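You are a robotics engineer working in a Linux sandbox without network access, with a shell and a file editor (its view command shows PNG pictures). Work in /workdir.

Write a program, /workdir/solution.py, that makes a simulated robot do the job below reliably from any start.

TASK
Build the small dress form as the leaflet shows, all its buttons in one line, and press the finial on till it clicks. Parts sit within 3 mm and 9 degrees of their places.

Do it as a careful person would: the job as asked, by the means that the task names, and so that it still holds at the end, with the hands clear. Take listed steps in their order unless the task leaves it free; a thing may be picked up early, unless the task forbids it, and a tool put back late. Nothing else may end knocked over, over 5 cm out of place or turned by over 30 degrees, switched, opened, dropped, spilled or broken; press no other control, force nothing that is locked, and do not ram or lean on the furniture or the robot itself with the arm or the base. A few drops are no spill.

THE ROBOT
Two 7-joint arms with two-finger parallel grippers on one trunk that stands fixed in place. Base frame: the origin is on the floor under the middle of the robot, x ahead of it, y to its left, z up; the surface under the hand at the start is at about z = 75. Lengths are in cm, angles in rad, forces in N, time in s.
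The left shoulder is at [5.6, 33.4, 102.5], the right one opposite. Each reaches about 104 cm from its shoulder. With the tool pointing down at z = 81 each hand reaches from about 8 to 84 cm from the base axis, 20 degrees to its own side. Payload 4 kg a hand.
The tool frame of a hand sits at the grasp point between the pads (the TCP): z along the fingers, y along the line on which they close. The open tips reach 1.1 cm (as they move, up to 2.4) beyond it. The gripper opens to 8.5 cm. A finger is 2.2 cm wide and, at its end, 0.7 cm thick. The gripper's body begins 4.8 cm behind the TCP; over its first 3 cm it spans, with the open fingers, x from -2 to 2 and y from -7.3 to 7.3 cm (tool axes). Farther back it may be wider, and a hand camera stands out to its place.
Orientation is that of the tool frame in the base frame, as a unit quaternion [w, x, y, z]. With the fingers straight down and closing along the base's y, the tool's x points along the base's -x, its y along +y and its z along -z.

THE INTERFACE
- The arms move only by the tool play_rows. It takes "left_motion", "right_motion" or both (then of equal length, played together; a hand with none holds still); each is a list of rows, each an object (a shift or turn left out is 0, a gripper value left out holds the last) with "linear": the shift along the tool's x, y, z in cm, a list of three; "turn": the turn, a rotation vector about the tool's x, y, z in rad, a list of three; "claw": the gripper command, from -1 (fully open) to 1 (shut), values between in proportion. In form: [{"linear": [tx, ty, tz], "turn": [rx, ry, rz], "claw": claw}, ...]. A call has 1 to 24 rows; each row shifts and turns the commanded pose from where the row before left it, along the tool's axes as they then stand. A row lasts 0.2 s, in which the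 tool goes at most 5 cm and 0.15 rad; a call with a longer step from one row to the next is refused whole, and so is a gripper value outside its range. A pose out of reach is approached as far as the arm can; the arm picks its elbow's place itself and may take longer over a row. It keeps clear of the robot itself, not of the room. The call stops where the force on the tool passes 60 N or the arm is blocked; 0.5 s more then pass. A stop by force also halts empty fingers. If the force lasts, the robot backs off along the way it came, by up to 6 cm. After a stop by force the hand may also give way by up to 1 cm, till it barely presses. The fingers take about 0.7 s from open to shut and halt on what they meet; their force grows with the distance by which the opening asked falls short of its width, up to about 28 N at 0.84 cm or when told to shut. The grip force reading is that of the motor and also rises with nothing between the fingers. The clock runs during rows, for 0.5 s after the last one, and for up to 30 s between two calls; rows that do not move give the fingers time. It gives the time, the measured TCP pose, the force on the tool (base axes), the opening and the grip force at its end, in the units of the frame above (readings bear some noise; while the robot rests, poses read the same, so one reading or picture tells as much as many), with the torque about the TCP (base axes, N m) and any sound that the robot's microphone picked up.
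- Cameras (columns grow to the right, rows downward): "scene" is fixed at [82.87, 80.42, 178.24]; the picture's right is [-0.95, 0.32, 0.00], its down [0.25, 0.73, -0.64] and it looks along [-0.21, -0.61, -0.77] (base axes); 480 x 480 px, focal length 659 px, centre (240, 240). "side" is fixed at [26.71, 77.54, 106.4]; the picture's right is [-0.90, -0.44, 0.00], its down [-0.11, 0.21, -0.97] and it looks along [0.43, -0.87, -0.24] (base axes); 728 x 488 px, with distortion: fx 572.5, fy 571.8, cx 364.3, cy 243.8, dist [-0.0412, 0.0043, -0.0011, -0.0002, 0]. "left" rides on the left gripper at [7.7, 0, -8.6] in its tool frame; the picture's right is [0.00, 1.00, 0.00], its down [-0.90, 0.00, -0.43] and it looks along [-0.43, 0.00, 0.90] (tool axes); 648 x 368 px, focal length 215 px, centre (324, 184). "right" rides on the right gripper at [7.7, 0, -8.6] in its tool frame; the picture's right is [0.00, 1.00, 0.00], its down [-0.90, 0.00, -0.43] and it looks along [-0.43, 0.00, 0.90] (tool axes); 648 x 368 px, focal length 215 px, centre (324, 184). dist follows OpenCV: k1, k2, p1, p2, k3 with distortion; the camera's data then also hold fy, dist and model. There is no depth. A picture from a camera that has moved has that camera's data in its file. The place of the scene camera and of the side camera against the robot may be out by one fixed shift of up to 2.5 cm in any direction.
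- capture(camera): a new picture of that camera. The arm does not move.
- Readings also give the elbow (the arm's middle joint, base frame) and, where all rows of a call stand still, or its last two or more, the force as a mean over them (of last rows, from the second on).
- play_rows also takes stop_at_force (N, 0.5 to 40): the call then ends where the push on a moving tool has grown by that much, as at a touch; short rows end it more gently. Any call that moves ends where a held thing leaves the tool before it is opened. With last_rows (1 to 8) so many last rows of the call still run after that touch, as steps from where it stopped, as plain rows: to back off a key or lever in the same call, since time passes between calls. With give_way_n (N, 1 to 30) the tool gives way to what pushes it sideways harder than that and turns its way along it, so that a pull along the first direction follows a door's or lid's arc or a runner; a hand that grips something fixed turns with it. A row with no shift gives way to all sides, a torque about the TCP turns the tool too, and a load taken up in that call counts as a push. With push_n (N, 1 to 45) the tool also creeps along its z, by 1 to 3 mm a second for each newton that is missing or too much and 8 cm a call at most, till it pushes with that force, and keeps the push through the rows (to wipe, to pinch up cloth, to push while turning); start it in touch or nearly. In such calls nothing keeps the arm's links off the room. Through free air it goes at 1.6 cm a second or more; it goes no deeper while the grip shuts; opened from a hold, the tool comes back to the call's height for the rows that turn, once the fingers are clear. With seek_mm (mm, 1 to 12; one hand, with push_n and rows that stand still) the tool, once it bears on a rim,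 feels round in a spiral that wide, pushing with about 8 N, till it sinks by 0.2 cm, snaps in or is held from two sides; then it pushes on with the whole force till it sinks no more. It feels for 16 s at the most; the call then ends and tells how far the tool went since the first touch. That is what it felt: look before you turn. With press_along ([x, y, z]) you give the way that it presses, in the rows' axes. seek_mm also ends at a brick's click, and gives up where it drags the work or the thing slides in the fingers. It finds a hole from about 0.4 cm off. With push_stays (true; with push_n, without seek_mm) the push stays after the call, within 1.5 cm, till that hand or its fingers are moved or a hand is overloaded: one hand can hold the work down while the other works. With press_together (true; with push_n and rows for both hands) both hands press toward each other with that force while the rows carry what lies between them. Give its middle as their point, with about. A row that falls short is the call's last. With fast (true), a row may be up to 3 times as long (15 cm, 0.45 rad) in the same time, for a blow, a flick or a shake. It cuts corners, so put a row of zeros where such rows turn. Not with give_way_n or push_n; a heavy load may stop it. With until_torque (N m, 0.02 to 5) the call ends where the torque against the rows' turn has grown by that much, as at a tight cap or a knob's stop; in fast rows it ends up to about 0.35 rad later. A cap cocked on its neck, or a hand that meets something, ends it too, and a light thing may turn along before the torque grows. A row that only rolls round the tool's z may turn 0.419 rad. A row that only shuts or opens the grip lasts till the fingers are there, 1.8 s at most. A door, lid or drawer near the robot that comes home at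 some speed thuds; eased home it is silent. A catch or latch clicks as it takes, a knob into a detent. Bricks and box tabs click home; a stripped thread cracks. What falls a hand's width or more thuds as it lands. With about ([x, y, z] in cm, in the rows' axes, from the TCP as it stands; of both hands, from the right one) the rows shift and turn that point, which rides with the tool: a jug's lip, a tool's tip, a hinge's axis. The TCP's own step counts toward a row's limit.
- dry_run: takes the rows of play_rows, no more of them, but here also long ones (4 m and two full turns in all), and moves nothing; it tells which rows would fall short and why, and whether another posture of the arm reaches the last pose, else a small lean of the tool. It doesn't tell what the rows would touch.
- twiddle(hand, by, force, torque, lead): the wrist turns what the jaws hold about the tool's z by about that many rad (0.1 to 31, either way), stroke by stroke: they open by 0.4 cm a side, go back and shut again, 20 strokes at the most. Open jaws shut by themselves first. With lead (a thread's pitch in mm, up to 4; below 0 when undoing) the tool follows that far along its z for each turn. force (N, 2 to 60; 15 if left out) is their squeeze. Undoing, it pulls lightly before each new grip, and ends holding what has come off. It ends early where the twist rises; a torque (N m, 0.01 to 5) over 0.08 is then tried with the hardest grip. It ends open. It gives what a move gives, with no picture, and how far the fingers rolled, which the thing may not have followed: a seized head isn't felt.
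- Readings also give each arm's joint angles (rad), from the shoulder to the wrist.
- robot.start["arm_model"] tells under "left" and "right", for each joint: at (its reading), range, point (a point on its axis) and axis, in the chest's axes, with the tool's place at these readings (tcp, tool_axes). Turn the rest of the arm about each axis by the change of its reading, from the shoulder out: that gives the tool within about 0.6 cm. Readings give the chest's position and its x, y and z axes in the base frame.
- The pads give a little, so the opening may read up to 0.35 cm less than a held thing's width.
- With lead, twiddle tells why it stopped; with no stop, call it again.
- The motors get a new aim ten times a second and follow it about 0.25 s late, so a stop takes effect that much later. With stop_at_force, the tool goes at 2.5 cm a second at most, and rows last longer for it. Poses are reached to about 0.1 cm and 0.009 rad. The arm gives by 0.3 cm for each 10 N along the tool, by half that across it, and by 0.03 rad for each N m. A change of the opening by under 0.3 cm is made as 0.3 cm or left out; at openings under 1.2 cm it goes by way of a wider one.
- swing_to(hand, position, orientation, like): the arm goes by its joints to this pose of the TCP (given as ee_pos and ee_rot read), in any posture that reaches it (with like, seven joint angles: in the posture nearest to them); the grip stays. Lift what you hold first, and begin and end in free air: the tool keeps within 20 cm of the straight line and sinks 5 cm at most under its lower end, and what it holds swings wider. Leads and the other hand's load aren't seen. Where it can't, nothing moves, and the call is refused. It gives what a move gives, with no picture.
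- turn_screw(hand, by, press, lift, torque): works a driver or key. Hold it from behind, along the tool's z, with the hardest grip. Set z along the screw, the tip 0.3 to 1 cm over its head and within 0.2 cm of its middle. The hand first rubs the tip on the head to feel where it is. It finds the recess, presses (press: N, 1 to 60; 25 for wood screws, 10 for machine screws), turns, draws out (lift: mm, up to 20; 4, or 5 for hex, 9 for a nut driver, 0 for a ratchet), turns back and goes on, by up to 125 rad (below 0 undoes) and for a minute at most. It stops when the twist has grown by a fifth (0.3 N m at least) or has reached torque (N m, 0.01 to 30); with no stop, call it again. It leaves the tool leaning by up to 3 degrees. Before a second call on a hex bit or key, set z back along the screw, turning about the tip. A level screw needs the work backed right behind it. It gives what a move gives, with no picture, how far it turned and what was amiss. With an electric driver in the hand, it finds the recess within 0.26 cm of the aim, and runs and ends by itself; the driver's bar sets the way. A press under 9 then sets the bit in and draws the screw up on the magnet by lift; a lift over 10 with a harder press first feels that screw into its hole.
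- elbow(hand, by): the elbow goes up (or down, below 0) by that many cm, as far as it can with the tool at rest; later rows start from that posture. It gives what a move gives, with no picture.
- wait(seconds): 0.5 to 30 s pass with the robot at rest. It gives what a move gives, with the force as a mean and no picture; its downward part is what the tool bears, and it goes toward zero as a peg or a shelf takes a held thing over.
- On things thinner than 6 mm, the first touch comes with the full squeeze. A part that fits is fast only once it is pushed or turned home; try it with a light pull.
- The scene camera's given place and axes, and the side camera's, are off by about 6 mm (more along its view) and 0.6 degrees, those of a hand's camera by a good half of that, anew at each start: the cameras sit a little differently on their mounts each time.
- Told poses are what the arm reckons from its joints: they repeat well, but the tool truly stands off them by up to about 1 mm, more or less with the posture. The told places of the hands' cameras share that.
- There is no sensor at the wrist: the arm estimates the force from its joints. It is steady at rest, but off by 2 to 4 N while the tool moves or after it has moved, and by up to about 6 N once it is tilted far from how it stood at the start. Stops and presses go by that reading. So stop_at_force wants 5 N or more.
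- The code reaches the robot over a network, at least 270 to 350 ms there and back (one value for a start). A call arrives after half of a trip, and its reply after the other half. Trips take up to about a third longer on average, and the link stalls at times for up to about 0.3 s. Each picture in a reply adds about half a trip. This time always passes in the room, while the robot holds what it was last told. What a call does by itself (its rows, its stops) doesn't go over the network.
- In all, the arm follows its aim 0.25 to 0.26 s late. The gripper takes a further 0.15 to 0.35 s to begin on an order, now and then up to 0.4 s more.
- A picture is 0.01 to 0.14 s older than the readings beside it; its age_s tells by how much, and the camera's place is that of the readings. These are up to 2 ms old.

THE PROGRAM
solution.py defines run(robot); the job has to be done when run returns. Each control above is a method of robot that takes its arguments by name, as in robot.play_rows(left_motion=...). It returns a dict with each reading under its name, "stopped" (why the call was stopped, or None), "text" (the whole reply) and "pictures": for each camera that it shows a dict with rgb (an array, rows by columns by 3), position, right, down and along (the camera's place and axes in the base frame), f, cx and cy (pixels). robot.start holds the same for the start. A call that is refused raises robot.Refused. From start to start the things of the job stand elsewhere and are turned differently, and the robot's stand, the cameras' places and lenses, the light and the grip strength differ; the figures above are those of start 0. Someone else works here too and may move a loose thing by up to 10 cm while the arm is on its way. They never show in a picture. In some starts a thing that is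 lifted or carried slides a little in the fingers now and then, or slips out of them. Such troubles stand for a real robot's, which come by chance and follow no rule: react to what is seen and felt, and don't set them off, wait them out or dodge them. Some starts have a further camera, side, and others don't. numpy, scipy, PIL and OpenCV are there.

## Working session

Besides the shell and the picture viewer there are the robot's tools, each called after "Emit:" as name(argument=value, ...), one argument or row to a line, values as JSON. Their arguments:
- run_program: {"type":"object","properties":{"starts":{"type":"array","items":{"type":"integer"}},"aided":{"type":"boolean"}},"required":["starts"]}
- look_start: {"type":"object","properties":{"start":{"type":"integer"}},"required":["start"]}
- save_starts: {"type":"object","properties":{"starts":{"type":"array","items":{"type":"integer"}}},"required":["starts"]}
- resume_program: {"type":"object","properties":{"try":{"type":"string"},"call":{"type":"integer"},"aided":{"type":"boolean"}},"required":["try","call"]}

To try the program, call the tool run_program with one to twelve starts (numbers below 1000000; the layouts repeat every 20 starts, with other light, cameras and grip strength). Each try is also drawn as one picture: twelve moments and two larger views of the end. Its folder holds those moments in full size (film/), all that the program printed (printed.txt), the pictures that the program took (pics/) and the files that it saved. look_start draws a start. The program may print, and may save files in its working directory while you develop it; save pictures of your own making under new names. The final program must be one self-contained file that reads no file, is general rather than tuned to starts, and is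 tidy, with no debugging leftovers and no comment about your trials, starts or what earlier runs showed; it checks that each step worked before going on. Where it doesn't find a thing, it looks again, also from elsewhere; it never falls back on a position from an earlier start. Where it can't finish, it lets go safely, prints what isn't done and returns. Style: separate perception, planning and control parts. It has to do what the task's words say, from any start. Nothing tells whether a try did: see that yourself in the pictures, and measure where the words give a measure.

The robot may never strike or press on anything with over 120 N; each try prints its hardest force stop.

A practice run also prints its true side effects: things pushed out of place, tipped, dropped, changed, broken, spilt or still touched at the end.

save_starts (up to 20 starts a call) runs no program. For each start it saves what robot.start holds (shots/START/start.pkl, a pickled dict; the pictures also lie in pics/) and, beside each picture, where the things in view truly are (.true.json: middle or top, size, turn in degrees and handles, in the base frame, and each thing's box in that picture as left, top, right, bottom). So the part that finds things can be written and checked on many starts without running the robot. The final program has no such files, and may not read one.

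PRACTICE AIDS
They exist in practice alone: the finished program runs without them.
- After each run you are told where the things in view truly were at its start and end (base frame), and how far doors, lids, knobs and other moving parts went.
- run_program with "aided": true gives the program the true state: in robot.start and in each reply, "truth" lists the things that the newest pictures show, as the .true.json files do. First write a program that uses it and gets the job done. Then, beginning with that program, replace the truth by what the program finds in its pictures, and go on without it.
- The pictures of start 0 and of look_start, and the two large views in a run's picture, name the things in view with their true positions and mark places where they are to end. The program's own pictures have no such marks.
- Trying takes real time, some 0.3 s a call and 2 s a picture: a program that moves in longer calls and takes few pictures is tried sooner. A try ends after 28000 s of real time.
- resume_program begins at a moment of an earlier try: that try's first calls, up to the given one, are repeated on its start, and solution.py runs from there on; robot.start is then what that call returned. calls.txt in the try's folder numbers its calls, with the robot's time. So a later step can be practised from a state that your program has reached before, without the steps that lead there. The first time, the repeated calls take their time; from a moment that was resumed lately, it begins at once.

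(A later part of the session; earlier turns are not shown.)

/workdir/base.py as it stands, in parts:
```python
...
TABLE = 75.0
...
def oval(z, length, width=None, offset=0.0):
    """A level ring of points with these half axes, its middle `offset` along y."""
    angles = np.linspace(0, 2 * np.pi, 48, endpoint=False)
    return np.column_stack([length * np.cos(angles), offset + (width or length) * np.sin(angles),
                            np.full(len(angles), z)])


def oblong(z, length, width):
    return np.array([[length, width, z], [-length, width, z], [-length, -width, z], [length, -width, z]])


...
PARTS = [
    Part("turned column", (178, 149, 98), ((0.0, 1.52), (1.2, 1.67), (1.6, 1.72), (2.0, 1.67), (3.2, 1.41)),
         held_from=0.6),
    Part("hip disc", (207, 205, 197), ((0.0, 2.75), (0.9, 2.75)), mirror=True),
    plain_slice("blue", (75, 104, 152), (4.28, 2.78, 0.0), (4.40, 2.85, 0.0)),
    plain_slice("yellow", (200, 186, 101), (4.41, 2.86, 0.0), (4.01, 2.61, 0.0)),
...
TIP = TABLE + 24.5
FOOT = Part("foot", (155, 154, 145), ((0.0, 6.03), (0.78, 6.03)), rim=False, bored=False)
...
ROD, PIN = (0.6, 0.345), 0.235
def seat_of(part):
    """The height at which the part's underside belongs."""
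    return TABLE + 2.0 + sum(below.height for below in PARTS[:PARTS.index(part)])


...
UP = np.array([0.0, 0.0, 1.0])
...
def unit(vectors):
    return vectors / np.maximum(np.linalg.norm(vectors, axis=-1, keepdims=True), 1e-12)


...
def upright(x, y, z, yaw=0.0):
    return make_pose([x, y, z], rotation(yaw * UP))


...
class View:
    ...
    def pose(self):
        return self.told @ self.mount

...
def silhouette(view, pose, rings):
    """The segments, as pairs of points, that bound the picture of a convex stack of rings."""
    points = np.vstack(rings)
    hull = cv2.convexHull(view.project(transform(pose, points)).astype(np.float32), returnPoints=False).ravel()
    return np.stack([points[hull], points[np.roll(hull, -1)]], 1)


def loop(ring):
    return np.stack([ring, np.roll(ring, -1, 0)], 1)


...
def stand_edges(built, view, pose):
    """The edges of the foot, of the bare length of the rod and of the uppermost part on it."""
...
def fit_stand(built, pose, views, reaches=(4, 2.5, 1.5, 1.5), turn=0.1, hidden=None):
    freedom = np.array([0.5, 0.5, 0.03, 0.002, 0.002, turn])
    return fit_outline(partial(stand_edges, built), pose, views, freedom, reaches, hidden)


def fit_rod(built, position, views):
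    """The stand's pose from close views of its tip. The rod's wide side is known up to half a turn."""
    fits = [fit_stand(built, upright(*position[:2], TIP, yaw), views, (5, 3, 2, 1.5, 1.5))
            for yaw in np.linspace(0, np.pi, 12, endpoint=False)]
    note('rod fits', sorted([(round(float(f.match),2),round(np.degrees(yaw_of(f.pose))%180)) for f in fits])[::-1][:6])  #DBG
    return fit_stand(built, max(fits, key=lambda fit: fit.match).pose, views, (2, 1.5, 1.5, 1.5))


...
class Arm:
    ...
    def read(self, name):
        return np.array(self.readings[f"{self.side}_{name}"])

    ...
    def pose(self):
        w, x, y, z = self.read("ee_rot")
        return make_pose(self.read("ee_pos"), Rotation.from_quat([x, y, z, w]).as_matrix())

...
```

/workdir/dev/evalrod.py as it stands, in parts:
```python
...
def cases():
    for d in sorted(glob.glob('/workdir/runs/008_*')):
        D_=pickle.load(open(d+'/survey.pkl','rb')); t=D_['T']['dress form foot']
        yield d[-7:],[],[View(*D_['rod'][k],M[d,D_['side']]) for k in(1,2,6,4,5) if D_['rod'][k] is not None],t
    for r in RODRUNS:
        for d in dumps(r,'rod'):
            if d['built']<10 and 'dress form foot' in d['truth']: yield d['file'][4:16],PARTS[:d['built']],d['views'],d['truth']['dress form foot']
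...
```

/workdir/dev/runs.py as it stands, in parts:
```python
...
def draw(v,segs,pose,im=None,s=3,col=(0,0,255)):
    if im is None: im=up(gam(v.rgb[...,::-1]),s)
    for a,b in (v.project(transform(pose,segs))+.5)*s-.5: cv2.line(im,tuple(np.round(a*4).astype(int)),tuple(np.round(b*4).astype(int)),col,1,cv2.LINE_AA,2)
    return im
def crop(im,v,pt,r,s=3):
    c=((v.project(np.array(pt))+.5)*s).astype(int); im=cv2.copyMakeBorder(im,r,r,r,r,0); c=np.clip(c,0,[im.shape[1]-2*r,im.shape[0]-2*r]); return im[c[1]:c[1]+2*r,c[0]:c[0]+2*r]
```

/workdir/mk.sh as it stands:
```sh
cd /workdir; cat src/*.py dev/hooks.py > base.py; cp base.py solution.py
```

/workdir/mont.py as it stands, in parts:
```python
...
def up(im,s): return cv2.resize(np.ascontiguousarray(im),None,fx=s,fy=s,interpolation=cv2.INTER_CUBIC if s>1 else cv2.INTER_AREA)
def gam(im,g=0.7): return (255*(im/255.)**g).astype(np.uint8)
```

```bash
cd /workdir && cat src/50_arm.py src/60_job.py dev/hooks.py res.py sum.sh ep.sh dev/evalplan.py dev/runs.py dev/evalrod.py
```

```text
# ======================================================================================
# Control: moving one arm, and noticing when a move does not go as planned.
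# ======================================================================================

class Setback(Exception):
    """A step did not work out; it may on another try."""


class Arm:
    """One arm with its gripper and camera. Both arms share the dict of the newest readings."""

    def __init__(self, robot, side, readings):
        self.robot, self.side, self.readings = robot, side, readings
        self.chain = Chain(robot.start, side)
        self.mount = None
        self.trail = []
        self.heard = ""

    def read(self, name):
        return np.array(self.readings[f"{self.side}_{name}"])

    @property
    def pose(self):
        w, x, y, z = self.read("ee_rot")
        return make_pose(self.read("ee_pos"), Rotation.from_quat([x, y, z, w]).as_matrix())

    @property
    def opening(self):
        return float(self.read("finger_gap"))

    def _note(self, reply):
        self.readings.update(reply)
        self.heard += reply.get("heard") or ""
        extra={k:v for k,v in reply.items() if not k.startswith(('left','right','chest','stopped')) and k not in('t','text','pictures','truth')}  #DBG
        if extra or reply['stopped']: note('    !', reply['t'], extra, (reply['stopped'] or '')[:150].replace('the force on the tool changed by as much as was asked; the commanded pose now lies on the row','touch')[:110])  #DBG
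        return reply

    def _play(self, rows, **options):
        return self._note(self.robot.play_rows(**{f"{self.side}_motion": rows}, **options))

    def _glide(self, goal, shares, **options):
        """One call that takes the tool these shares of the straight way to the goal."""
        start = self.pose
        spin = rotation_vector(start[:3, :3].T @ goal[:3, :3])
        poses = [make_pose(start[:3, 3] + share * (goal - start)[:3, 3], start[:3, :3] @ rotation(share * spin))
                 for share in (0.0, *shares)]
        steps = [np.linalg.inv(before) @ after for before, after in zip(poses, poses[1:])]
        return self._play([{"linear": step[:3, 3].tolist(), "turn": rotation_vector(step[:3, :3]).tolist()}
                           for step in steps], **options)

    def move(self, *waypoints, pace=4.5):
        """Go through free air, easing into and out of each stretch."""
        for goal in interpolate(self.pose, waypoints, 13 * pace, 1.8):
            self.trail.append(self.pose)
            distance, angle = gap_between(self.pose, goal)
            count = int(np.ceil(np.pi / 2 * max(distance / pace, angle / 0.14))) + 1
            shares = (1 - np.cos(np.pi * np.arange(1, count + 1) / count)) / 2
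            stopped = self._glide(goal, [*shares, 1.0])["stopped"]
            distance, angle = gap_between(self.pose, goal)
            if distance > .45 or angle > .02: note('    short', self.side, round(distance,2), round(angle,3), self.read('joint angles'))  #DBG
            if stopped or distance > 1.0 or angle > 0.06:
                raise Setback(f"the {self.side} arm fell short: {stopped or 'out of reach'}")

    def feel(self, goal, step=0.5, force=7.0):
        """Go slowly toward the goal, and stop at a touch. True if something was touched."""
        self.trail.append(self.pose)
        for stop in interpolate(self.pose, [goal], 22 * step, 1.0):
            distance, angle = gap_between(self.pose, stop)
            count = min(int(max(distance / step, angle / 0.05)) + 1, 23)
            if self._glide(stop, [*np.arange(1, count + 1) / count, 1.0], stop_at_force=force)["stopped"]:
                return True
        return False

    def retrace(self, length=0):
        """Go back the way the hand came, until its trail has this length (below 0: by that many moves)."""
        for _ in self.trail[length:]:
            *earlier, last = self.trail
            with suppress(Setback):
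                self.move(last, pace=3.0)
            self.trail = earlier

    def swing(self, joints):
        """Change to another posture at home."""
        pose = self.chain.forward(joints)[2]
        x, y, z, w = Rotation.from_matrix(pose[:3, :3]).as_quat().tolist()
        self.trail = []
        if np.abs(self.read("joint angles") - joints).max() > 0.1:
            try:
                self._note(self.robot.swing_to(hand=self.side, position=pose[:3, 3].tolist(),
                                               orientation=[w, x, y, z], like=joints.tolist()))
            except self.robot.Refused as refusal:
                raise Setback(f"the {self.side} arm cannot change its posture: {refusal}") from refusal
        if np.abs(self.read("joint angles") - joints).max() > 0.1: note('    swing off', self.read("joint angles") - joints)  #DBG
        if gap_between(self.pose, pose)[0] > 15:
            raise Setback(f"the {self.side} arm did not reach its posture")

    def set_fingers(self, opening):
        self._play([{"claw": float(np.clip(1 - 2 * opening / WIDEST, -1, 1))}])

    def holds(self, grip):
        return -1.2 < self.opening - grip.width < 0.4

    def settle(self):
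        self._note(self.robot.wait(seconds=0.5))

    def look(self):
        self.settle()
        picture = self.robot.capture(camera=self.side)["pictures"][self.side]
        return View(picture, self.pose, self.opening, np.eye(4) if self.mount is None else self.mount)


# ======================================================================================
# The job.
# ======================================================================================

# Where the left hand looks at the table from, as (x, y, z, yaw, lean); the right hand mirrors it.
SURVEYS = [
    [(46, 30, 105, 0.0, 0.0), (54, 18, 104, 1.57, 0.0), (58, 0, 104, 2.2, 0.45),
     (72, 10, 104, 3.14, 0.45), (72, 32, 104, 3.14, 0.45), (52, 30, 104, 3.9, 0.0)],
    [(42, 12, 105, 0.0, 0.0), (50, 44, 104, 1.2, 0.0), (68, 42, 104, 2.6, 0.45),
     (68, 21, 104, 3.14, 0.45), (54, 4, 104, 3.14, 0.45), (42, 20, 104, 3.14, 0.45)],
]
# Where a hand looks at the rod from: how far beyond it and to its left, as seen from the shoulder.
CLOSE_UPS = [(-10.2, 7.0), (-3.2, 7.0), (-7.2, 0.0), (-3.2, -7.0), (-10.2, -7.0)]


class Job:
    def __init__(self, robot):
        readings = dict(robot.start)
        self.robot = robot
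        self.arms = {side: Arm(robot, side, readings) for side in ("right", "left")}
        self.scene = Scene()

    def go_home(self, arm, yaw):
        """From high above the table, take the posture for looking down with this yaw."""
        arm.move(at_height(arm.pose, max(arm.pose[2, 3], 108.0)))
        arm.move(home_pose(arm.chain, arm.pose[:3, :3]))
        arm.swing(arm.chain.solve(home_pose(arm.chain, hand_axes(yaw * arm.chain.sign)), 0.7, 1))

    def look_around(self, arm, spots):
        """Pictures from the spots. The first ones also tell how the camera sits on the hand."""
        sign, views = arm.chain.sign, []
        self.go_home(arm, 0.3)
        arm.set_fingers(WIDEST)
        for x, y, z, yaw, lean in spots:
            arm.move(make_pose([x, y * sign, z], hand_axes(yaw * sign, lean)))
            views.append(arm.look())
        arm.move(home_pose(arm.chain, arm.pose[:3, :3]))
        return views

    def survey(self):
        """Find the parts, the stand and the clutter. What is missed is looked for from other spots."""
        views, points = [], []
        for spots in SURVEYS:
            for arm in self.arms.values():
                fresh = self.look_around(arm, spots)
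                pairs = match_features(fresh)
                if arm.mount is None:
                    arm.mount = calibrate(fresh, pairs)
                views += fresh
                points.append(triangulate(pairs))
            if read_table(self.scene, views, np.vstack(points)):
                break
        note('survey', self.robot_time(), 'missing', [p.name for p in PARTS if p not in self.scene.lying and p not in self.scene.built])  #DBG
        dump(self, 'survey', views=views, points=points)  #DBG
        if self.scene.stand is None or self.scene.clutter is None:
            raise Setback("the stand was not found")
        self.study_rod()

    def study_rod(self):
        """Find from close pictures how the flat rod is turned, and whether a missing part sits on it."""
        scene = self.scene
        foot = scene.stand[:3, 3]
        arm = self.arms["left" if foot[1] > 0 else "right"]
        away = np.arctan2(*(foot - arm.chain.shoulder)[1::-1])
        axes, views = hand_axes(away + np.pi, 0.45), []
        self.go_home(arm, 2.8)
        arm.move(make_pose([50.0, 25.0 * arm.chain.sign, 106.0], axes))
        for ahead, left in CLOSE_UPS:
            pose = make_pose(foot + ahead * heading(away) + left * heading(away + np.pi / 2) + 3.5 * UP, axes)
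            if arm.chain.solve(pose, 0.7, 1) is not None:
                arm.move(pose)
                views.append(arm.look())
        arm.move(at_height(arm.pose, 108.0), home_pose(arm.chain, axes))
        fit = fit_rod(scene.built, foot, views)
        note('rod', P(fit.pose), round(fit.match,2), TR('foot'))  #DBG
        dump(self, 'rod', views=views)  #DBG
        if fit.match < 0.4:
            raise Setback("the rod was not seen")
        turn = wrap(2 * (yaw_of(fit.pose) - yaw_of(scene.stand))) / 2
        if abs(turn) < 0.07 and any(part.keyed for part in scene.built):
            turn = 0.0
        scene.stand = upright(*fit.pose[:2, 3], TIP, yaw_of(scene.stand) + turn)
        part = PARTS[len(scene.built)]
        if part not in scene.lying and is_mounted(part, scene.place_of(part), views):
            scene.built.append(part)

    def spot(self, arm, part, expected):
        """Look at a part on the table from close by, and give its pose."""
        view = arm.look()
        fit = fit_lying(part, expected, [view], (12, 8, 5, 3, 2, 1.5))
        score = resemblance(part, fit, [view])
        note('  spot', part.name, 'moved', np.round(gap_between(fit.pose, expected),2), 'score', round(score,2), round(fit.match,2), P(fit.pose), TR(part.name))  #DBG
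        dump(self, 'spot', views=[view], part=part.name, expected=expected)  #DBG
        distance, angle = gap_between(fit.pose, expected)
        if score < 0.3 or distance > 1.0 or angle > 0.2:
            raise Setback(f"the {part.name} is not where it should be")
        self.scene.lying[part] = upright(*fit.pose[:2, 3], TABLE, yaw_of(fit.pose))
        return self.scene.lying[part]

    def descend(self, arm, tool):
        """Bring the empty hand straight down to this pose."""
        arm.move(shifted(tool, HOVER * UP))
        if arm.feel(tool) and arm.pose[2, 3] > tool[2, 3] + 0.3:
            note('  blocked at', round(arm.pose[2,3]-tool[2,3],2), arm.read('ft_force'))  #DBG
            raise Setback("something is in the way of the fingers")

    def nudge(self, arm, trip):
        """Slide a part along the table with the fingertips."""
        self.descend(arm, trip.grip.tool(trip.source))
        arm.feel(trip.grip.tool(trip.goal), step=0.3)
        arm.move(shifted(arm.pose, 0.1 * (trip.source - trip.goal)[:3, 3]))
        arm.move(shifted(arm.pose, HOVER * UP))
        self.scene.lying[trip.grip.part] = trip.goal

    def pick_up(self, arm, grip, tool):
        self.descend(arm, tool)
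        arm.set_fingers(grip.width - 1.6)
        note('  grip', round(grip.width,2), arm.opening, arm.read('grasp_force'), arm.read('ft_force'))  #DBG
        if not arm.holds(grip):
            arm.set_fingers(grip.opening)
            raise Setback(f"the fingers missed the {grip.part.name}")
        arm.retrace(-1)

    def set_down(self, arm, grip, tool):
        """Lower the held part to the table, let go of it and rise again."""
        mark = len(arm.trail)
        if not arm.feel(shifted(tool, 1.0 * UP)) or arm.pose[2, 3] > tool[2, 3] + 1.2:
            arm.feel(shifted(tool, -0.15 * UP), step=0.2)
        note('  down', np.round((arm.pose - tool)[:3,3],2), arm.read('ft_force'), arm.opening)  #DBG
        arm.set_fingers(grip.opening)
        arm.retrace(mark)

    def aim(self, arm, grip):
        """Look at the rod and the held part from two spots. Gives the part's pose in the tool's frame."""
        part, scene, views = grip.part, self.scene, []
        for pose in sight_poses(arm.chain, grip, scene.stand)[:2]:
            arm.move(pose)
            views.append(arm.look())
        expected = np.linalg.inv(grip.tool(np.eye(4)))
        held = fit_held(part, expected, grip.yaw, views)
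        hidden = [view.fingers | view.cover([transform(view.tool @ held.pose, part.points)], 3) for view in views]
        rod = fit_stand(scene.built, scene.stand, views, (6, 4, 2.5, 1.5, 1.5), 0.0, hidden)
        note('  held', D(np.linalg.inv(expected) @ held.pose), DEBUG['held'], held.count, P(arm.pose @ held.pose), TR(part.name))  #DBG
        note('  stand', P(rod.pose), round(rod.match,2), rod.count, TR('foot'))  #DBG
        dump(self, 'aim', views=views, part=part.name, grip=(grip.yaw, grip.lean))  #DBG
        slide, tip = gap_between(held.pose, expected)
        if not arm.holds(grip) or slide > 0.8 or tip > 0.22:
            raise Setback(f"the {part.name} has shifted in the fingers")
        if rod.match < 0.4:
            raise Setback("the rod is not where it should be")
        scene.stand = upright(*rod.pose[:2, 3], TIP, yaw_of(scene.stand))
        return held

    def lower(self, arm, grip, held):
        """Run the held part down the rod. False if it sticks on the way."""
        seat = seat_of(grip.part)

        def height():
            return (arm.pose @ held)[2, 3]

        over = at_height(self.scene.stand, TIP + 1.0) @ np.linalg.inv(held)
        arm.move(over, pace=2.0)
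        arm.settle()
        arm.feel(shifted(interpolate(arm.pose, [over], 1.0, 1.0)[0], (arm.pose - over)[:3, 3] / 2 - 0.5 * UP))
        for level, step, force in ((TIP - 2.2, 0.2, 7), (seat + 0.8, 0.5, 12), (seat - 0.25, 0.2, 7)):
            level, before = max(level, seat - 0.25), np.inf
            while level + 0.5 < height() < before - 0.1 and arm.holds(grip):
                before = height()
                arm.feel(shifted(arm.pose, (level - before) * UP), step, force)
                note('    at', round(height() - seat,2), arm.read('ft_force'), arm.opening)  #DBG
            if height() > level + 0.6:
                break
        return height() < seat + (0.7 if grip.part is FINIAL else 0.35) or not arm.holds(grip)

    def press(self, arm):
        """Press the held finial down, harder each time, until it is heard to go home."""
        for force in (12, 18, 25, 32, 40):
            if not clicked(arm):
                arm.feel(shifted(arm.pose, -(0.5 + 0.025 * force) * UP), 0.1, force)
                note('  press', force, arm.pose[:3,3], arm.read('ft_force'), arm.opening, arm.heard)  #DBG
        return clicked(arm)

    def thread(self, arm, grip):
        """Put the held part on the rod. True if it is then seen to sit there."""
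        part, scene, mark = grip.part, self.scene, len(arm.trail)
        arm.heard = ""
        for _ in range(3):
            held = self.aim(arm, grip)
            if held.match > 0.5 and self.lower(arm, grip, held.pose):
                break
            note('  RETRY')  #DBG
            arm.retrace(mark)
        else:
            raise Setback(f"the {part.name} does not go onto the rod")
        fast = part is not FINIAL or self.press(arm)
        arm.set_fingers(grip.opening)
        _, behind, over = sight_poses(arm.chain, grip, scene.stand)
        arm.trail[mark + 1:] = [at_height(arm.pose, over[2, 3])]
        arm.retrace(-1)
        arm.move(shifted(behind, 4.0 * UP))
        view = arm.look()
        dump(self, 'mounted', views=[view], part=part.name)  #DBG
        return is_mounted(part, scene.place_of(part), [view]) and fast

    def carry(self, arm, trip):
        """Take a part to the rod or to another spot on the table. After a setback it is put back."""
        grip, part, scene = trip.grip, trip.grip.part, self.scene
        tool = grip.tool(self.spot(arm, part, trip.source))
        self.pick_up(arm, grip, tool)
        mark = len(arm.trail)
        try:
            arm.move(*trip.carry)
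            if not arm.holds(grip):
                raise Setback(f"the {part.name} has slipped out")
            if trip.goal[2, 3] < TABLE + 1.0:
                self.set_down(arm, grip, grip.tool(trip.goal))
                self.spot(arm, part, trip.goal)
            elif self.thread(arm, grip):
                del scene.lying[part]
                scene.built.append(part)
            else:
                raise Setback(f"the {part.name} is not seen on the rod")
        except Setback:
            arm.retrace(mark)
            if arm.holds(grip):
                self.set_down(arm, grip, tool)
            raise

    def make(self, trip):
        """Carry out a trip. After a setback the arm goes home the way it came."""
        arm = self.arms[trip.side]
        dump(self, 'state')  #DBG
        note(self.robot_time(), 'call', self.robot.calls, 'd', COUNT[0], trip.grip.part.name, type(trip.grip).__name__, trip.side, 'lean', trip.grip.lean, 'yaw', round(trip.grip.yaw,2), 'to', P(trip.goal))  #DBG
        try:
            arm.swing(trip.posture)
            arm.set_fingers(trip.grip.opening)
            arm.move(*trip.inward)
            (self.nudge if isinstance(trip.grip, Nudge) else self.carry)(arm, trip)
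            arm.move(*trip.outward)
        except Setback:
            arm.retrace()
            raise

    def robot_time(self): return self.arms['left'].readings['t']  #DBG

    def build(self):
        scene, setbacks, surveyed = self.scene, 0, False
        surveyed = bool(STATE)  #DBG
        chains = {side: arm.chain for side, arm in self.arms.items()}
        for arm in self.arms.values():
            if STATE: break  #DBG
            self.go_home(arm, 0.3)
        for part in PARTS:
            setbacks = 0
            for _ in range(10):
                if part in scene.built or setbacks > 2:
                    break
                try:
                    if not surveyed:
                        self.survey()
                        surveyed = True
                        continue
                    postures = {side: arm.read("joint angles") for side, arm in self.arms.items()}
                    trip = part in scene.lying and plan_trip(scene, part, chains, postures)
                    if not trip:
                        dump(self, 'noplan')  #DBG
                        raise Setback(f"no way was found to take the {part.name}")
                    self.make(trip)
                except Setback as setback:
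                    print(setback)
                    note('SETBACK', self.robot_time(), setback)  #DBG
                    setbacks, surveyed = setbacks + 1, False
            if part not in scene.built:
                print("Not done:", part.name)
                return


def clicked(arm):
    return "snap" in arm.heard or "click" in arm.heard


def run(robot):
    robot = Spy(robot)  #DBG
    if STATE: return restore(Job(robot)).build()  #DBG
    Job(robot).build()


import pickle, time
DEBUG={}; TRUE={}; COUNT=[0]
np.set_printoptions(precision=2,suppress=True,linewidth=200)
def note(*a):
    with open('log.txt','a') as f: print(*a,file=f)
def P(p): return '[%.2f %.2f %.2f y%.1f t%.1f]'%(*p[:3,3],np.degrees(yaw_of(p)),np.degrees(tilt_of(p)))
def D(p): return '<%.2f %.2f %.2f | %.1f %.1f %.1f>'%(*p[:3,3],*np.degrees(rotation_vector(p[:3,:3])))
def TR(n):
    t=TRUE.get({'shoulder slice':'cream shoulder slice','finial':'top finial','foot':'dress form foot'}.get(n,n))
    return '' if t is None else 'T%s y%s h%s'%(t['centre'],t.get('yaw'),t['size'][2])
def vdump(v): return ({'rgb':cv2.imencode('.png',v.rgb)[1],'right':v.told[:3,0],'down':v.told[:3,1],'along':v.told[:3,2],'position':v.told[:3,3],'f':v.focal,'cx':v.centre[0]+.5,'cy':v.centre[1]+.5},v.tool,v.opening,v.mount)
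def vload(d): return View({**d[0],'rgb':cv2.imdecode(d[0]['rgb'],1)},*d[1:])
def dump(job,kind,views=(),**kw):
    sc=job.scene; COUNT[0]+=1
    extra=dict(clutter=None if sc.clutter is None else sc.clutter.astype(np.float16),table=sc.table,colour=sc.colour) if kind in('survey','noplan','state') else {}
    pickle.dump(dict(kw,views=[vdump(v) for v in views],stand=sc.stand,lying={p.name:q for p,q in sc.lying.items()},built=len(sc.built),calls=job.robot.calls,mounts={s:a.mount for s,a in job.arms.items()},truth=dict(TRUE),joints={s:a.read('joint angles') for s,a in job.arms.items()},**extra),open('d%03d_%s.pkl'%(COUNT[0],kind),'wb'))
STATE={}
class Spy:
    def __init__(s,r):
        s.r=r; s.calls=STATE.get('calls',0); s.start={**STATE.get('start',{}),**r.start}; s.see(r.start); pickle.dump({k:v for k,v in s.start.items() if k!='pictures'},open('start.pkl','wb'))
    def see(s,o):
        for t in o.get('truth') or []: TRUE[t['name']]=t
    def __getattr__(s,k):
        a=getattr(s.r,k)
        if k=='Refused': return a
        def f(**kw): s.calls+=1; o=a(**kw); s.see(o); return o
        return f
BY={p.name:p for p in PARTS}
def scene_from(d): return Scene(d['stand'],d['clutter'].astype(float),d['table'],d['colour'],{BY[n]:q for n,q in d['lying'].items()},PARTS[:d['built']])
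def restore(job):
    job.scene=scene_from(STATE)
    for k,a in job.arms.items(): a.mount=STATE['mounts'][k]
    return job
"""res.py RUN DUMPNO [extra.py]: solution.py that resumes from that dump"""
import sys,glob,pickle,zlib,base64,os
os.system('sh /workdir/mk.sh')
d=glob.glob('/workdir/runs/%s*'%sys.argv[1])[0]
S=pickle.load(open(glob.glob(d+'/d%03d_*'%int(sys.argv[2]))[0],'rb')); 
if 'clutter' not in S:
    V=pickle.load(open(sorted(f for f in glob.glob(d+'/d*_s[ut][ra]*') if int(f.split('/d')[-1][:3])<=int(sys.argv[2]))[-1],'rb')); S.update({k:V[k] for k in('clutter','table','colour')})
    if 'mounts' not in S: S['mounts']={'right':V['views'][0][3],'left':V['views'][6][3]}
S['start']={'arm_model':pickle.load(open(d+'/start.pkl','rb'))['arm_model']}; S.pop('views'); print('call',S.get('calls'))
open('/workdir/solution.py','a').write('\nimport zlib,base64\nSTATE.update(pickle.loads(zlib.decompress(base64.b64decode(%r))))\n'%base64.b64encode(zlib.compress(pickle.dumps(S)))+(open(sys.argv[3]).read() if sys.argv[3:] else ''))
for d in /workdir/runs/$1*; do echo "== ${d##*/}"; grep -E "SETBACK|RETRY|press|blocked|heard|short|swing off|Nudge|sureness|survey|^rod \[|  ! " $d/log.txt | grep -v "hand): touch" | cut -c1-${2:-170}; done
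export OMP_NUM_THREADS=1 OPENBLAS_NUM_THREADS=1; (python dev/evalplan.py 0 > /tmp/a.txt 2>&1 & python dev/evalplan.py 1 > /tmp/b.txt 2>&1; wait); cat /tmp/a.txt /tmp/b.txt
import sys; sys.path.insert(0,'/workdir')
from dev.data import *; from truth import *
SC=pickle.load(open('/workdir/scenes.pkl','rb')); BY={p.name:p for p in PARTS}
def scene_of(s):
    d=SC[s]; return Scene(d['stand'],d['clutter'].astype(float),table_top(d['places']),None,{BY[n]:p for n,p in d['lying'].items()})
if __name__=='__main__':
  for s in list(SC)[int(sys.argv[1])::2]:
    S=start(s%20); C={k:Chain(S,k) for k in('left','right')}; sc=scene_of(s)
    Q={k:C[k].solve(home_pose(C[k],hand_axes(3.*C[k].sign)),.7,1) for k in C}; out=[]; worst=0
    for p in PARTS:
        o=''
        for k in range(6):
            if p not in sc.lying: break
            t0=time.time(); tr=plan_trip(sc,p,C,Q); worst=max(worst,time.time()-t0)
            if tr is None: o+='FAIL'; break
            Q[tr.side]=C[tr.side].solve(tr.outward[-1],.7,np.sign(tr.posture[5]))
            if Q[tr.side] is None: Q[tr.side]=tr.posture
            if tr.goal[2,3]>76: o+=tr.side[0].upper()+'%d'%(np.degrees(yaw_of(sc.stand)+tr.grip.yaw)%360)+('+' if tr.posture[5]>0 else ''); break
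            q=tr.grip.part; o+=('<%s>'%q.name[:6] if q is not p else '')+tr.side[0]+('PUSH%.0f'%gap_between(tr.source,tr.goal)[0] if isinstance(tr.grip,Nudge) else '')+('(%.2f)'%tr.grip.lean if tr.grip.lean else '')+('*' if q.keyed and abs(np.sin(tr.grip.yaw))>.1 else ''); sc.lying[q]=tr.goal
        sc.lying.pop(p,None); sc.built.append(p); out.append(o)
    print(s,'%.1fs'%worst,' '.join(out),flush=True)
import sys; sys.path.insert(0,'/workdir')
from base import *; from mont import *
import glob,os
def dumps(run,kind=''):
    for f in sorted(glob.glob('/workdir/runs/%s*/d*%s.pkl'%(run,kind))):
        d=pickle.load(open(f,'rb')); d['views']=[vload(v) for v in d['views']]; d['file']=f[14:]; yield d
def draw(v,segs,pose,im=None,s=3,col=(0,0,255)):
    if im is None: im=up(gam(v.rgb[...,::-1]),s)
    for a,b in (v.project(transform(pose,segs))+.5)*s-.5: cv2.line(im,tuple(np.round(a*4).astype(int)),tuple(np.round(b*4).astype(int)),col,1,cv2.LINE_AA,2)
    return im
def crop(im,v,pt,r,s=3):
    c=((v.project(np.array(pt))+.5)*s).astype(int); im=cv2.copyMakeBorder(im,r,r,r,r,0); c=np.clip(c,0,[im.shape[1]-2*r,im.shape[0]-2*r]); return im[c[1]:c[1]+2*r,c[0]:c[0]+2*r]
from dev.runs import *
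M=pickle.load(open('/workdir/mounts.pkl','rb'))
def cases():
    for d in sorted(glob.glob('/workdir/runs/008_*')):
        D_=pickle.load(open(d+'/survey.pkl','rb')); t=D_['T']['dress form foot']
        yield d[-7:],[],[View(*D_['rod'][k],M[d,D_['side']]) for k in(1,2,6,4,5) if D_['rod'][k] is not None],t
    for r in RODRUNS:
        for d in dumps(r,'rod'):
            if d['built']<10 and 'dress form foot' in d['truth']: yield d['file'][4:16],PARTS[:d['built']],d['views'],d['truth']['dress form foot']
RODRUNS=('009','013')
def err(p,t): return np.degrees(wrap(2*(yaw_of(p)-np.radians(t['yaw'])))/2)
```

```bash
cd /workdir && sh mk.sh && cat mont.py truth.py dev/data.py && ls runs && cat > t.py <<'E'
from dev.evalrod import *
ims=[]
for name,built,views,t in cases():
    if not name.endswith(('start2/d','start42','start2')) and 'start2' not in name: continue
    if built: continue
    f=fit_rod(built,np.array(t['centre']),views)
    for k in range(12): f=fit_stand(built,f.pose,views,(1.5,))
    print(name,len(views),err(f.pose,t),f.match,t)
    tp=upright(*f.pose[:2,3],TIP,np.radians(t['yaw']))
    ims.append(np.hstack([crop(up(gam(v.rgb[...,::-1]),6),v,f.pose[:3,3]-3*UP,190,6) for v in views]))
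    ims.append(np.hstack([crop(draw(v,stand_edges(built,v,tp),tp,s=6),v,f.pose[:3,3]-3*UP,190,6) for v in views]))
w=max(i.shape[1] for i in ims)
cv2.imwrite('v.png',np.vstack([cv2.copyMakeBorder(i,0,0,0,w-i.shape[1],0) for i in ims]))
E
python t.py
```

```text
import cv2,numpy as np,pickle
def ld(f):
    d=pickle.load(open(f,'rb')); return d
def mont(ims,cols,out='/workdir/v.png',labels=None):
    h=max(i.shape[0] for i in ims); w=max(i.shape[1] for i in ims)
    rows=(len(ims)+cols-1)//cols
    M=np.zeros((rows*h,cols*w,3),np.uint8)
    for k,i in enumerate(ims):
        i=np.ascontiguousarray(i)
        if i.ndim==2: i=np.dstack([i]*3)
        if labels: cv2.putText(i,str(labels[k]),(4,18),0,0.55,(0,255,255),1)
        M[k//cols*h:k//cols*h+i.shape[0],k%cols*w:k%cols*w+i.shape[1]]=i
    cv2.imwrite(out,M)
def up(im,s): return cv2.resize(np.ascontiguousarray(im),None,fx=s,fy=s,interpolation=cv2.INTER_CUBIC if s>1 else cv2.INTER_AREA)
def gam(im,g=0.7): return (255*(im/255.)**g).astype(np.uint8)
import json,glob,pickle
import numpy as np
def truth(s):
    T={}
    for f in glob.glob(f'/workdir/shots/{s}/pics/*.true.json'):
        for t in json.load(open(f))['things']:
            T.setdefault(t['name'],[])
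            if not any(np.allclose(t['centre'],u['centre']) for u in T[t['name']]): T[t['name']].append(t)
    return T
def start(s): return pickle.load(open(f'/workdir/shots/{s}/start.pkl','rb'))
import sys; sys.path.insert(0,'/workdir')
from base import *; from mont import *
import glob,os
np.set_printoptions(precision=2,suppress=True,linewidth=200)
M=pickle.load(open('/workdir/mounts.pkl','rb'))
RUNS=sorted(glob.glob('/workdir/runs/00[67]_*'))
def survey(d):
    V=[];T={};B=[]
    for side in('right','left'):
        for k in range(6):
            D=pickle.load(open(f'{d}/{side}{k}.pkl','rb')); V.append(View(*D[:3],M[d,side]))
            for t in D[3]:
                if t['name']=='book':
                    if not any(b['centre']==t['centre'] for b in B): B.append(t)
                else: T[t['name']]=t
    return V,T,B
NAME={p.name:p.name for p in PARTS}; NAME.update({'shoulder slice':'cream shoulder slice','finial':'top finial','foot':'dress form foot'})
002_start0
003_start0
004_start0
005_start0
006_start0
006_start1
006_start13
006_start6
007_start20
007_start23
007_start24
007_start25
007_start29
007_start31
007_start35
007_start37
007_start39
008_start40
008_start41
008_start42
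008_start43
008_start44
008_start45
008_start46
008_start47
008_start48
008_start49
009_start0
010_start0
011_start0
012_start0
013_start1
013_start2
013_start4
013_start6
014_start4
start42 5 0.3227675617538477 0.8755144032921811 {'name': 'dress form foot', 'centre': [55.8, 2.0, 87.2], 'size': [12.0, 12.0, 24.5], 'yaw': -177.0, 'tilt': 0, 'foot_top_z': [75.0, 99.5]}
start2/d002_ 5 6.398497489349808 0.8673267326732673 {'name': 'dress form foot', 'centre': [55.8, 2.0, 87.2], 'size': [12.0, 12.0, 24.5], 'yaw': -177.0, 'tilt': 0, 'foot_top_z': [75.0, 99.5]}
```

View /workdir/v.png

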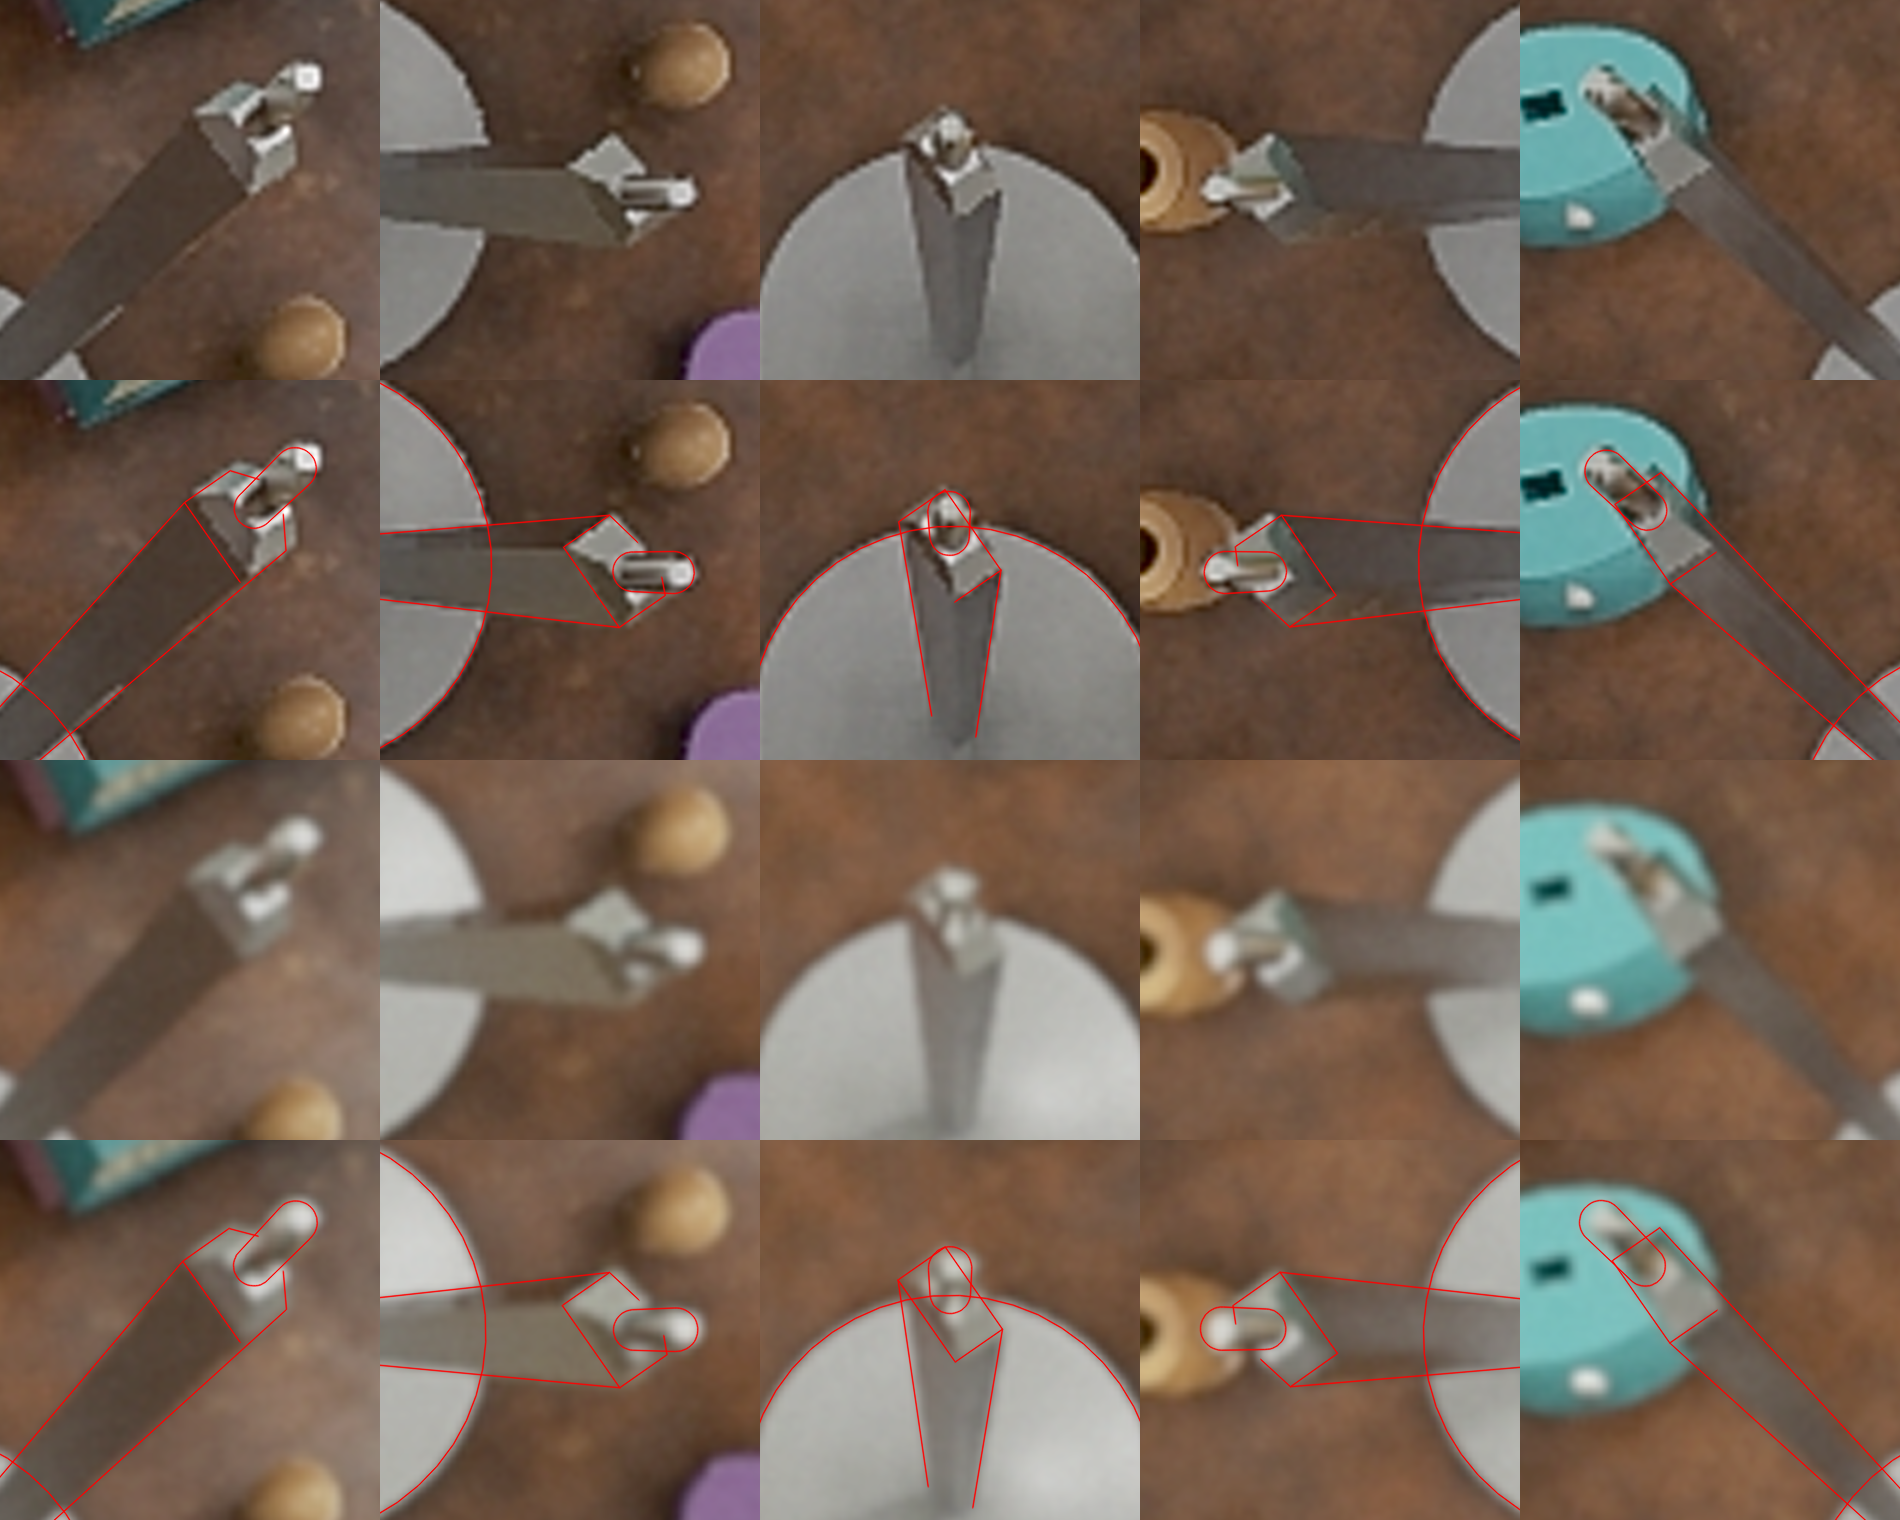

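```bash
cd /workdir && cat > t.py <<'E'
from dev.evalrod import *
import base
def mk(inner,foot=True,pin=True,taper=True):
  def edges(built, view, pose):
    stack = (seat_of(built[-1]) + built[-1].height if built else seat_of(PARTS[0])) - TIP
    b = np.array([0.0, 0.0, TABLE - TIP])
    segments=[]
    if foot: segments.append(silhouette(view, pose, [ring + b for ring in FOOT.rings]))
    if pin: segments.append(silhouette(view, pose, [oval(-1.15, PIN), oval(-0.15, PIN)]))
    shoulder = oblong(-1.65, *ROD)
    rod = silhouette(view, pose, [oblong(stack, *ROD), shoulder, oblong(-1.15, 0.25, 0.25)])
    segments.append(rod[(rod[:, 0, 2] != rod[:, 1, 2]) | (rod[:, 0, 2] == shoulder[0, 2])])
    eye = (view.pose[:3, 3] - pose[:3, 3]) @ pose[:3, :3]
    segments.append(loop(shoulder)[unit(loop(shoulder).mean(1) * [1, 1, 0]) @ unit(eye) > 0.15])
    if inner and np.abs(unit(eye[:2])).min()>0.3:
        c=np.sign(eye[:2])*ROD
        segments.append(np.array([[[*c,stack],[*c,-1.65]]]))
    return np.vstack(segments)
  return edges
C=list(cases())
print([c[0][:8] for c in C])
for kw in (dict(inner=0),dict(inner=1),dict(inner=1,pin=0),dict(inner=0,pin=0)):
    base.stand_edges=mk(**kw); out=[]
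    for name,built,views,t in C:
        r=[]
        for d in(-6,6):
            p=upright(*t['centre'][:2],TIP,np.radians(t['yaw']+d))
            f=base.fit_stand(built,p,views,(5,3,2)+(1.5,)*14); r.append(err(f.pose,t))
        out.append('%.1f/%.1f'%tuple(r))
    print(kw,' '.join(out),flush=True)
E
python t.py
```

```text
['start40', 'start41', 'start42', 'start43', 'start44', 'start45', 'start46', 'start47', 'start48', 'start49', 'start0/d', 'start0/d', 'start0/d', 'start1/d', 'start1/d', 'start1/d', 'start1/d', 'start2/d', 'start2/d', 'start2/d', 'start4/d', 'start6/d', 'start6/d', 'start6/d', 'start6/d']
{'inner': 0} -0.3/1.0 -1.4/0.7 -0.5/1.2 -2.0/0.2 -1.4/0.1 -0.7/0.3 -0.4/0.7 -0.1/0.9 -0.7/0.6 -0.4/1.4 -1.3/2.7 0.6/2.0 -0.0/1.2 -0.6/1.4 -0.9/1.9 -0.8/1.3 -0.6/2.9 2.0/6.4 1.2/5.7 1.1/5.7 -0.4/1.5 -0.9/0.7 -0.8/1.4 0.1/1.3 -1.0/0.1
{'inner': 1} -0.1/0.7 -0.7/0.7 -0.0/1.5 -2.0/0.1 -0.4/0.5 -0.4/0.3 -0.2/0.7 0.0/1.0 -0.5/0.3 -0.9/0.3 -0.7/0.9 0.7/1.9 0.2/1.2 -0.1/1.3 -0.3/1.5 -0.4/0.4 -0.2/1.1 1.4/6.0 1.6/4.9 0.5/4.5 -0.6/0.8 -0.6/0.3 -0.4/1.0 -0.1/1.1 -1.2/-0.1
{'inner': 1, 'pin': 0} -0.2/0.5 -0.6/0.7 0.1/1.8 -2.0/-0.1 -0.5/0.4 -0.6/0.2 -0.3/0.7 0.1/1.2 -0.5/0.3 -0.9/0.2 -1.0/0.8 0.7/1.8 0.2/0.9 0.2/1.1 -0.2/1.2 -0.0/1.2 -0.0/1.1 0.7/5.8 1.2/4.8 0.2/3.8 -0.8/0.7 -0.4/0.5 -0.5/0.9 -0.1/1.1 -1.2/-0.1
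{'inner': 0, 'pin': 0} -0.4/1.0 -1.2/1.2 -0.4/1.8 -1.9/-0.1 -1.4/0.4 -0.9/0.3 -0.4/0.9 -0.0/1.0 -0.5/0.8 -0.5/1.2 -1.5/2.6 0.5/1.9 0.0/1.1 -0.5/1.3 -0.7/1.9 -0.2/2.5 -0.5/2.5 1.6/6.3 0.8/5.4 0.6/4.9 -0.8/1.3 -0.5/1.0 -0.7/1.4 0.3/1.4 -1.0/0.1
```

```bash
cd /workdir && python - <<'E'
s=open('t.py').read()
i=s.index('for kw in')
s=s[:i]+'''
base.stand_edges=mk(1)
C=[c for k,c in enumerate(C) if k<12 or k in(13,17,18,19,20,21)]
for R in ((5,3,3,3,3,3,3),(5,4,4,4,4,4),(5,3,3,3,2,2,2,2),(5,4,4,3,3,2.5,2,1.5,1.5)):
    out=[]
    for name,built,views,t in C:
        r=[]
        for d in(-7,7):
            p=upright(*t['centre'][:2],TIP,np.radians(t['yaw']+d))
            f=base.fit_stand(built,p,views,R); r.append(err(f.pose,t))
        out.append('%.1f/%.1f'%tuple(r))
    print(R,' '.join(out),flush=True)
'''
open('t.py','w').write(s)
E
python t.py
```

```text
['start40', 'start41', 'start42', 'start43', 'start44', 'start45', 'start46', 'start47', 'start48', 'start49', 'start0/d', 'start0/d', 'start0/d', 'start1/d', 'start1/d', 'start1/d', 'start1/d', 'start2/d', 'start2/d', 'start2/d', 'start4/d', 'start6/d', 'start6/d', 'start6/d', 'start6/d']
(5, 3, 3, 3, 3, 3, 3) 0.1/0.6 -0.6/0.5 -0.0/1.0 -1.3/0.1 -0.7/0.1 -0.3/0.4 -0.0/0.6 0.4/1.4 -0.3/0.2 -0.5/0.3 -0.2/0.8 0.8/1.7 0.0/0.4 1.8/4.3 1.0/3.9 1.6/3.7 -0.5/0.5 -0.3/0.5
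(5, 4, 4, 4, 4, 4) 0.1/0.5 -0.6/0.4 -0.4/0.6 -1.5/0.3 -0.9/-0.3 -0.2/0.2 -0.3/0.4 0.5/1.5 -0.3/0.2 -0.4/0.4 -0.0/0.8 1.0/1.7 -0.0/0.2 1.8/3.7 0.9/3.7 1.7/3.2 -0.9/0.1 -0.1/0.5
(5, 3, 3, 3, 2, 2, 2, 2) -0.0/0.7 -0.6/0.7 0.0/1.4 -1.7/0.4 -0.5/0.4 -0.4/0.2 -0.1/0.7 0.1/1.0 -0.4/0.3 -0.8/0.3 -0.5/1.1 0.8/1.9 -0.2/1.1 1.6/5.5 1.4/4.9 1.0/4.1 -0.6/0.7 -0.4/0.4
(5, 4, 4, 3, 3, 2.5, 2, 1.5, 1.5) -0.2/0.7 -0.8/0.7 -0.1/1.5 -2.0/0.3 -0.5/0.5 -0.5/0.4 -0.3/0.8 -0.1/1.0 -0.5/0.4 -1.0/0.4 -0.7/1.2 0.6/2.0 -0.1/1.3 1.3/5.8 1.4/5.0 0.5/4.6 -0.7/0.9 -0.6/0.5
```

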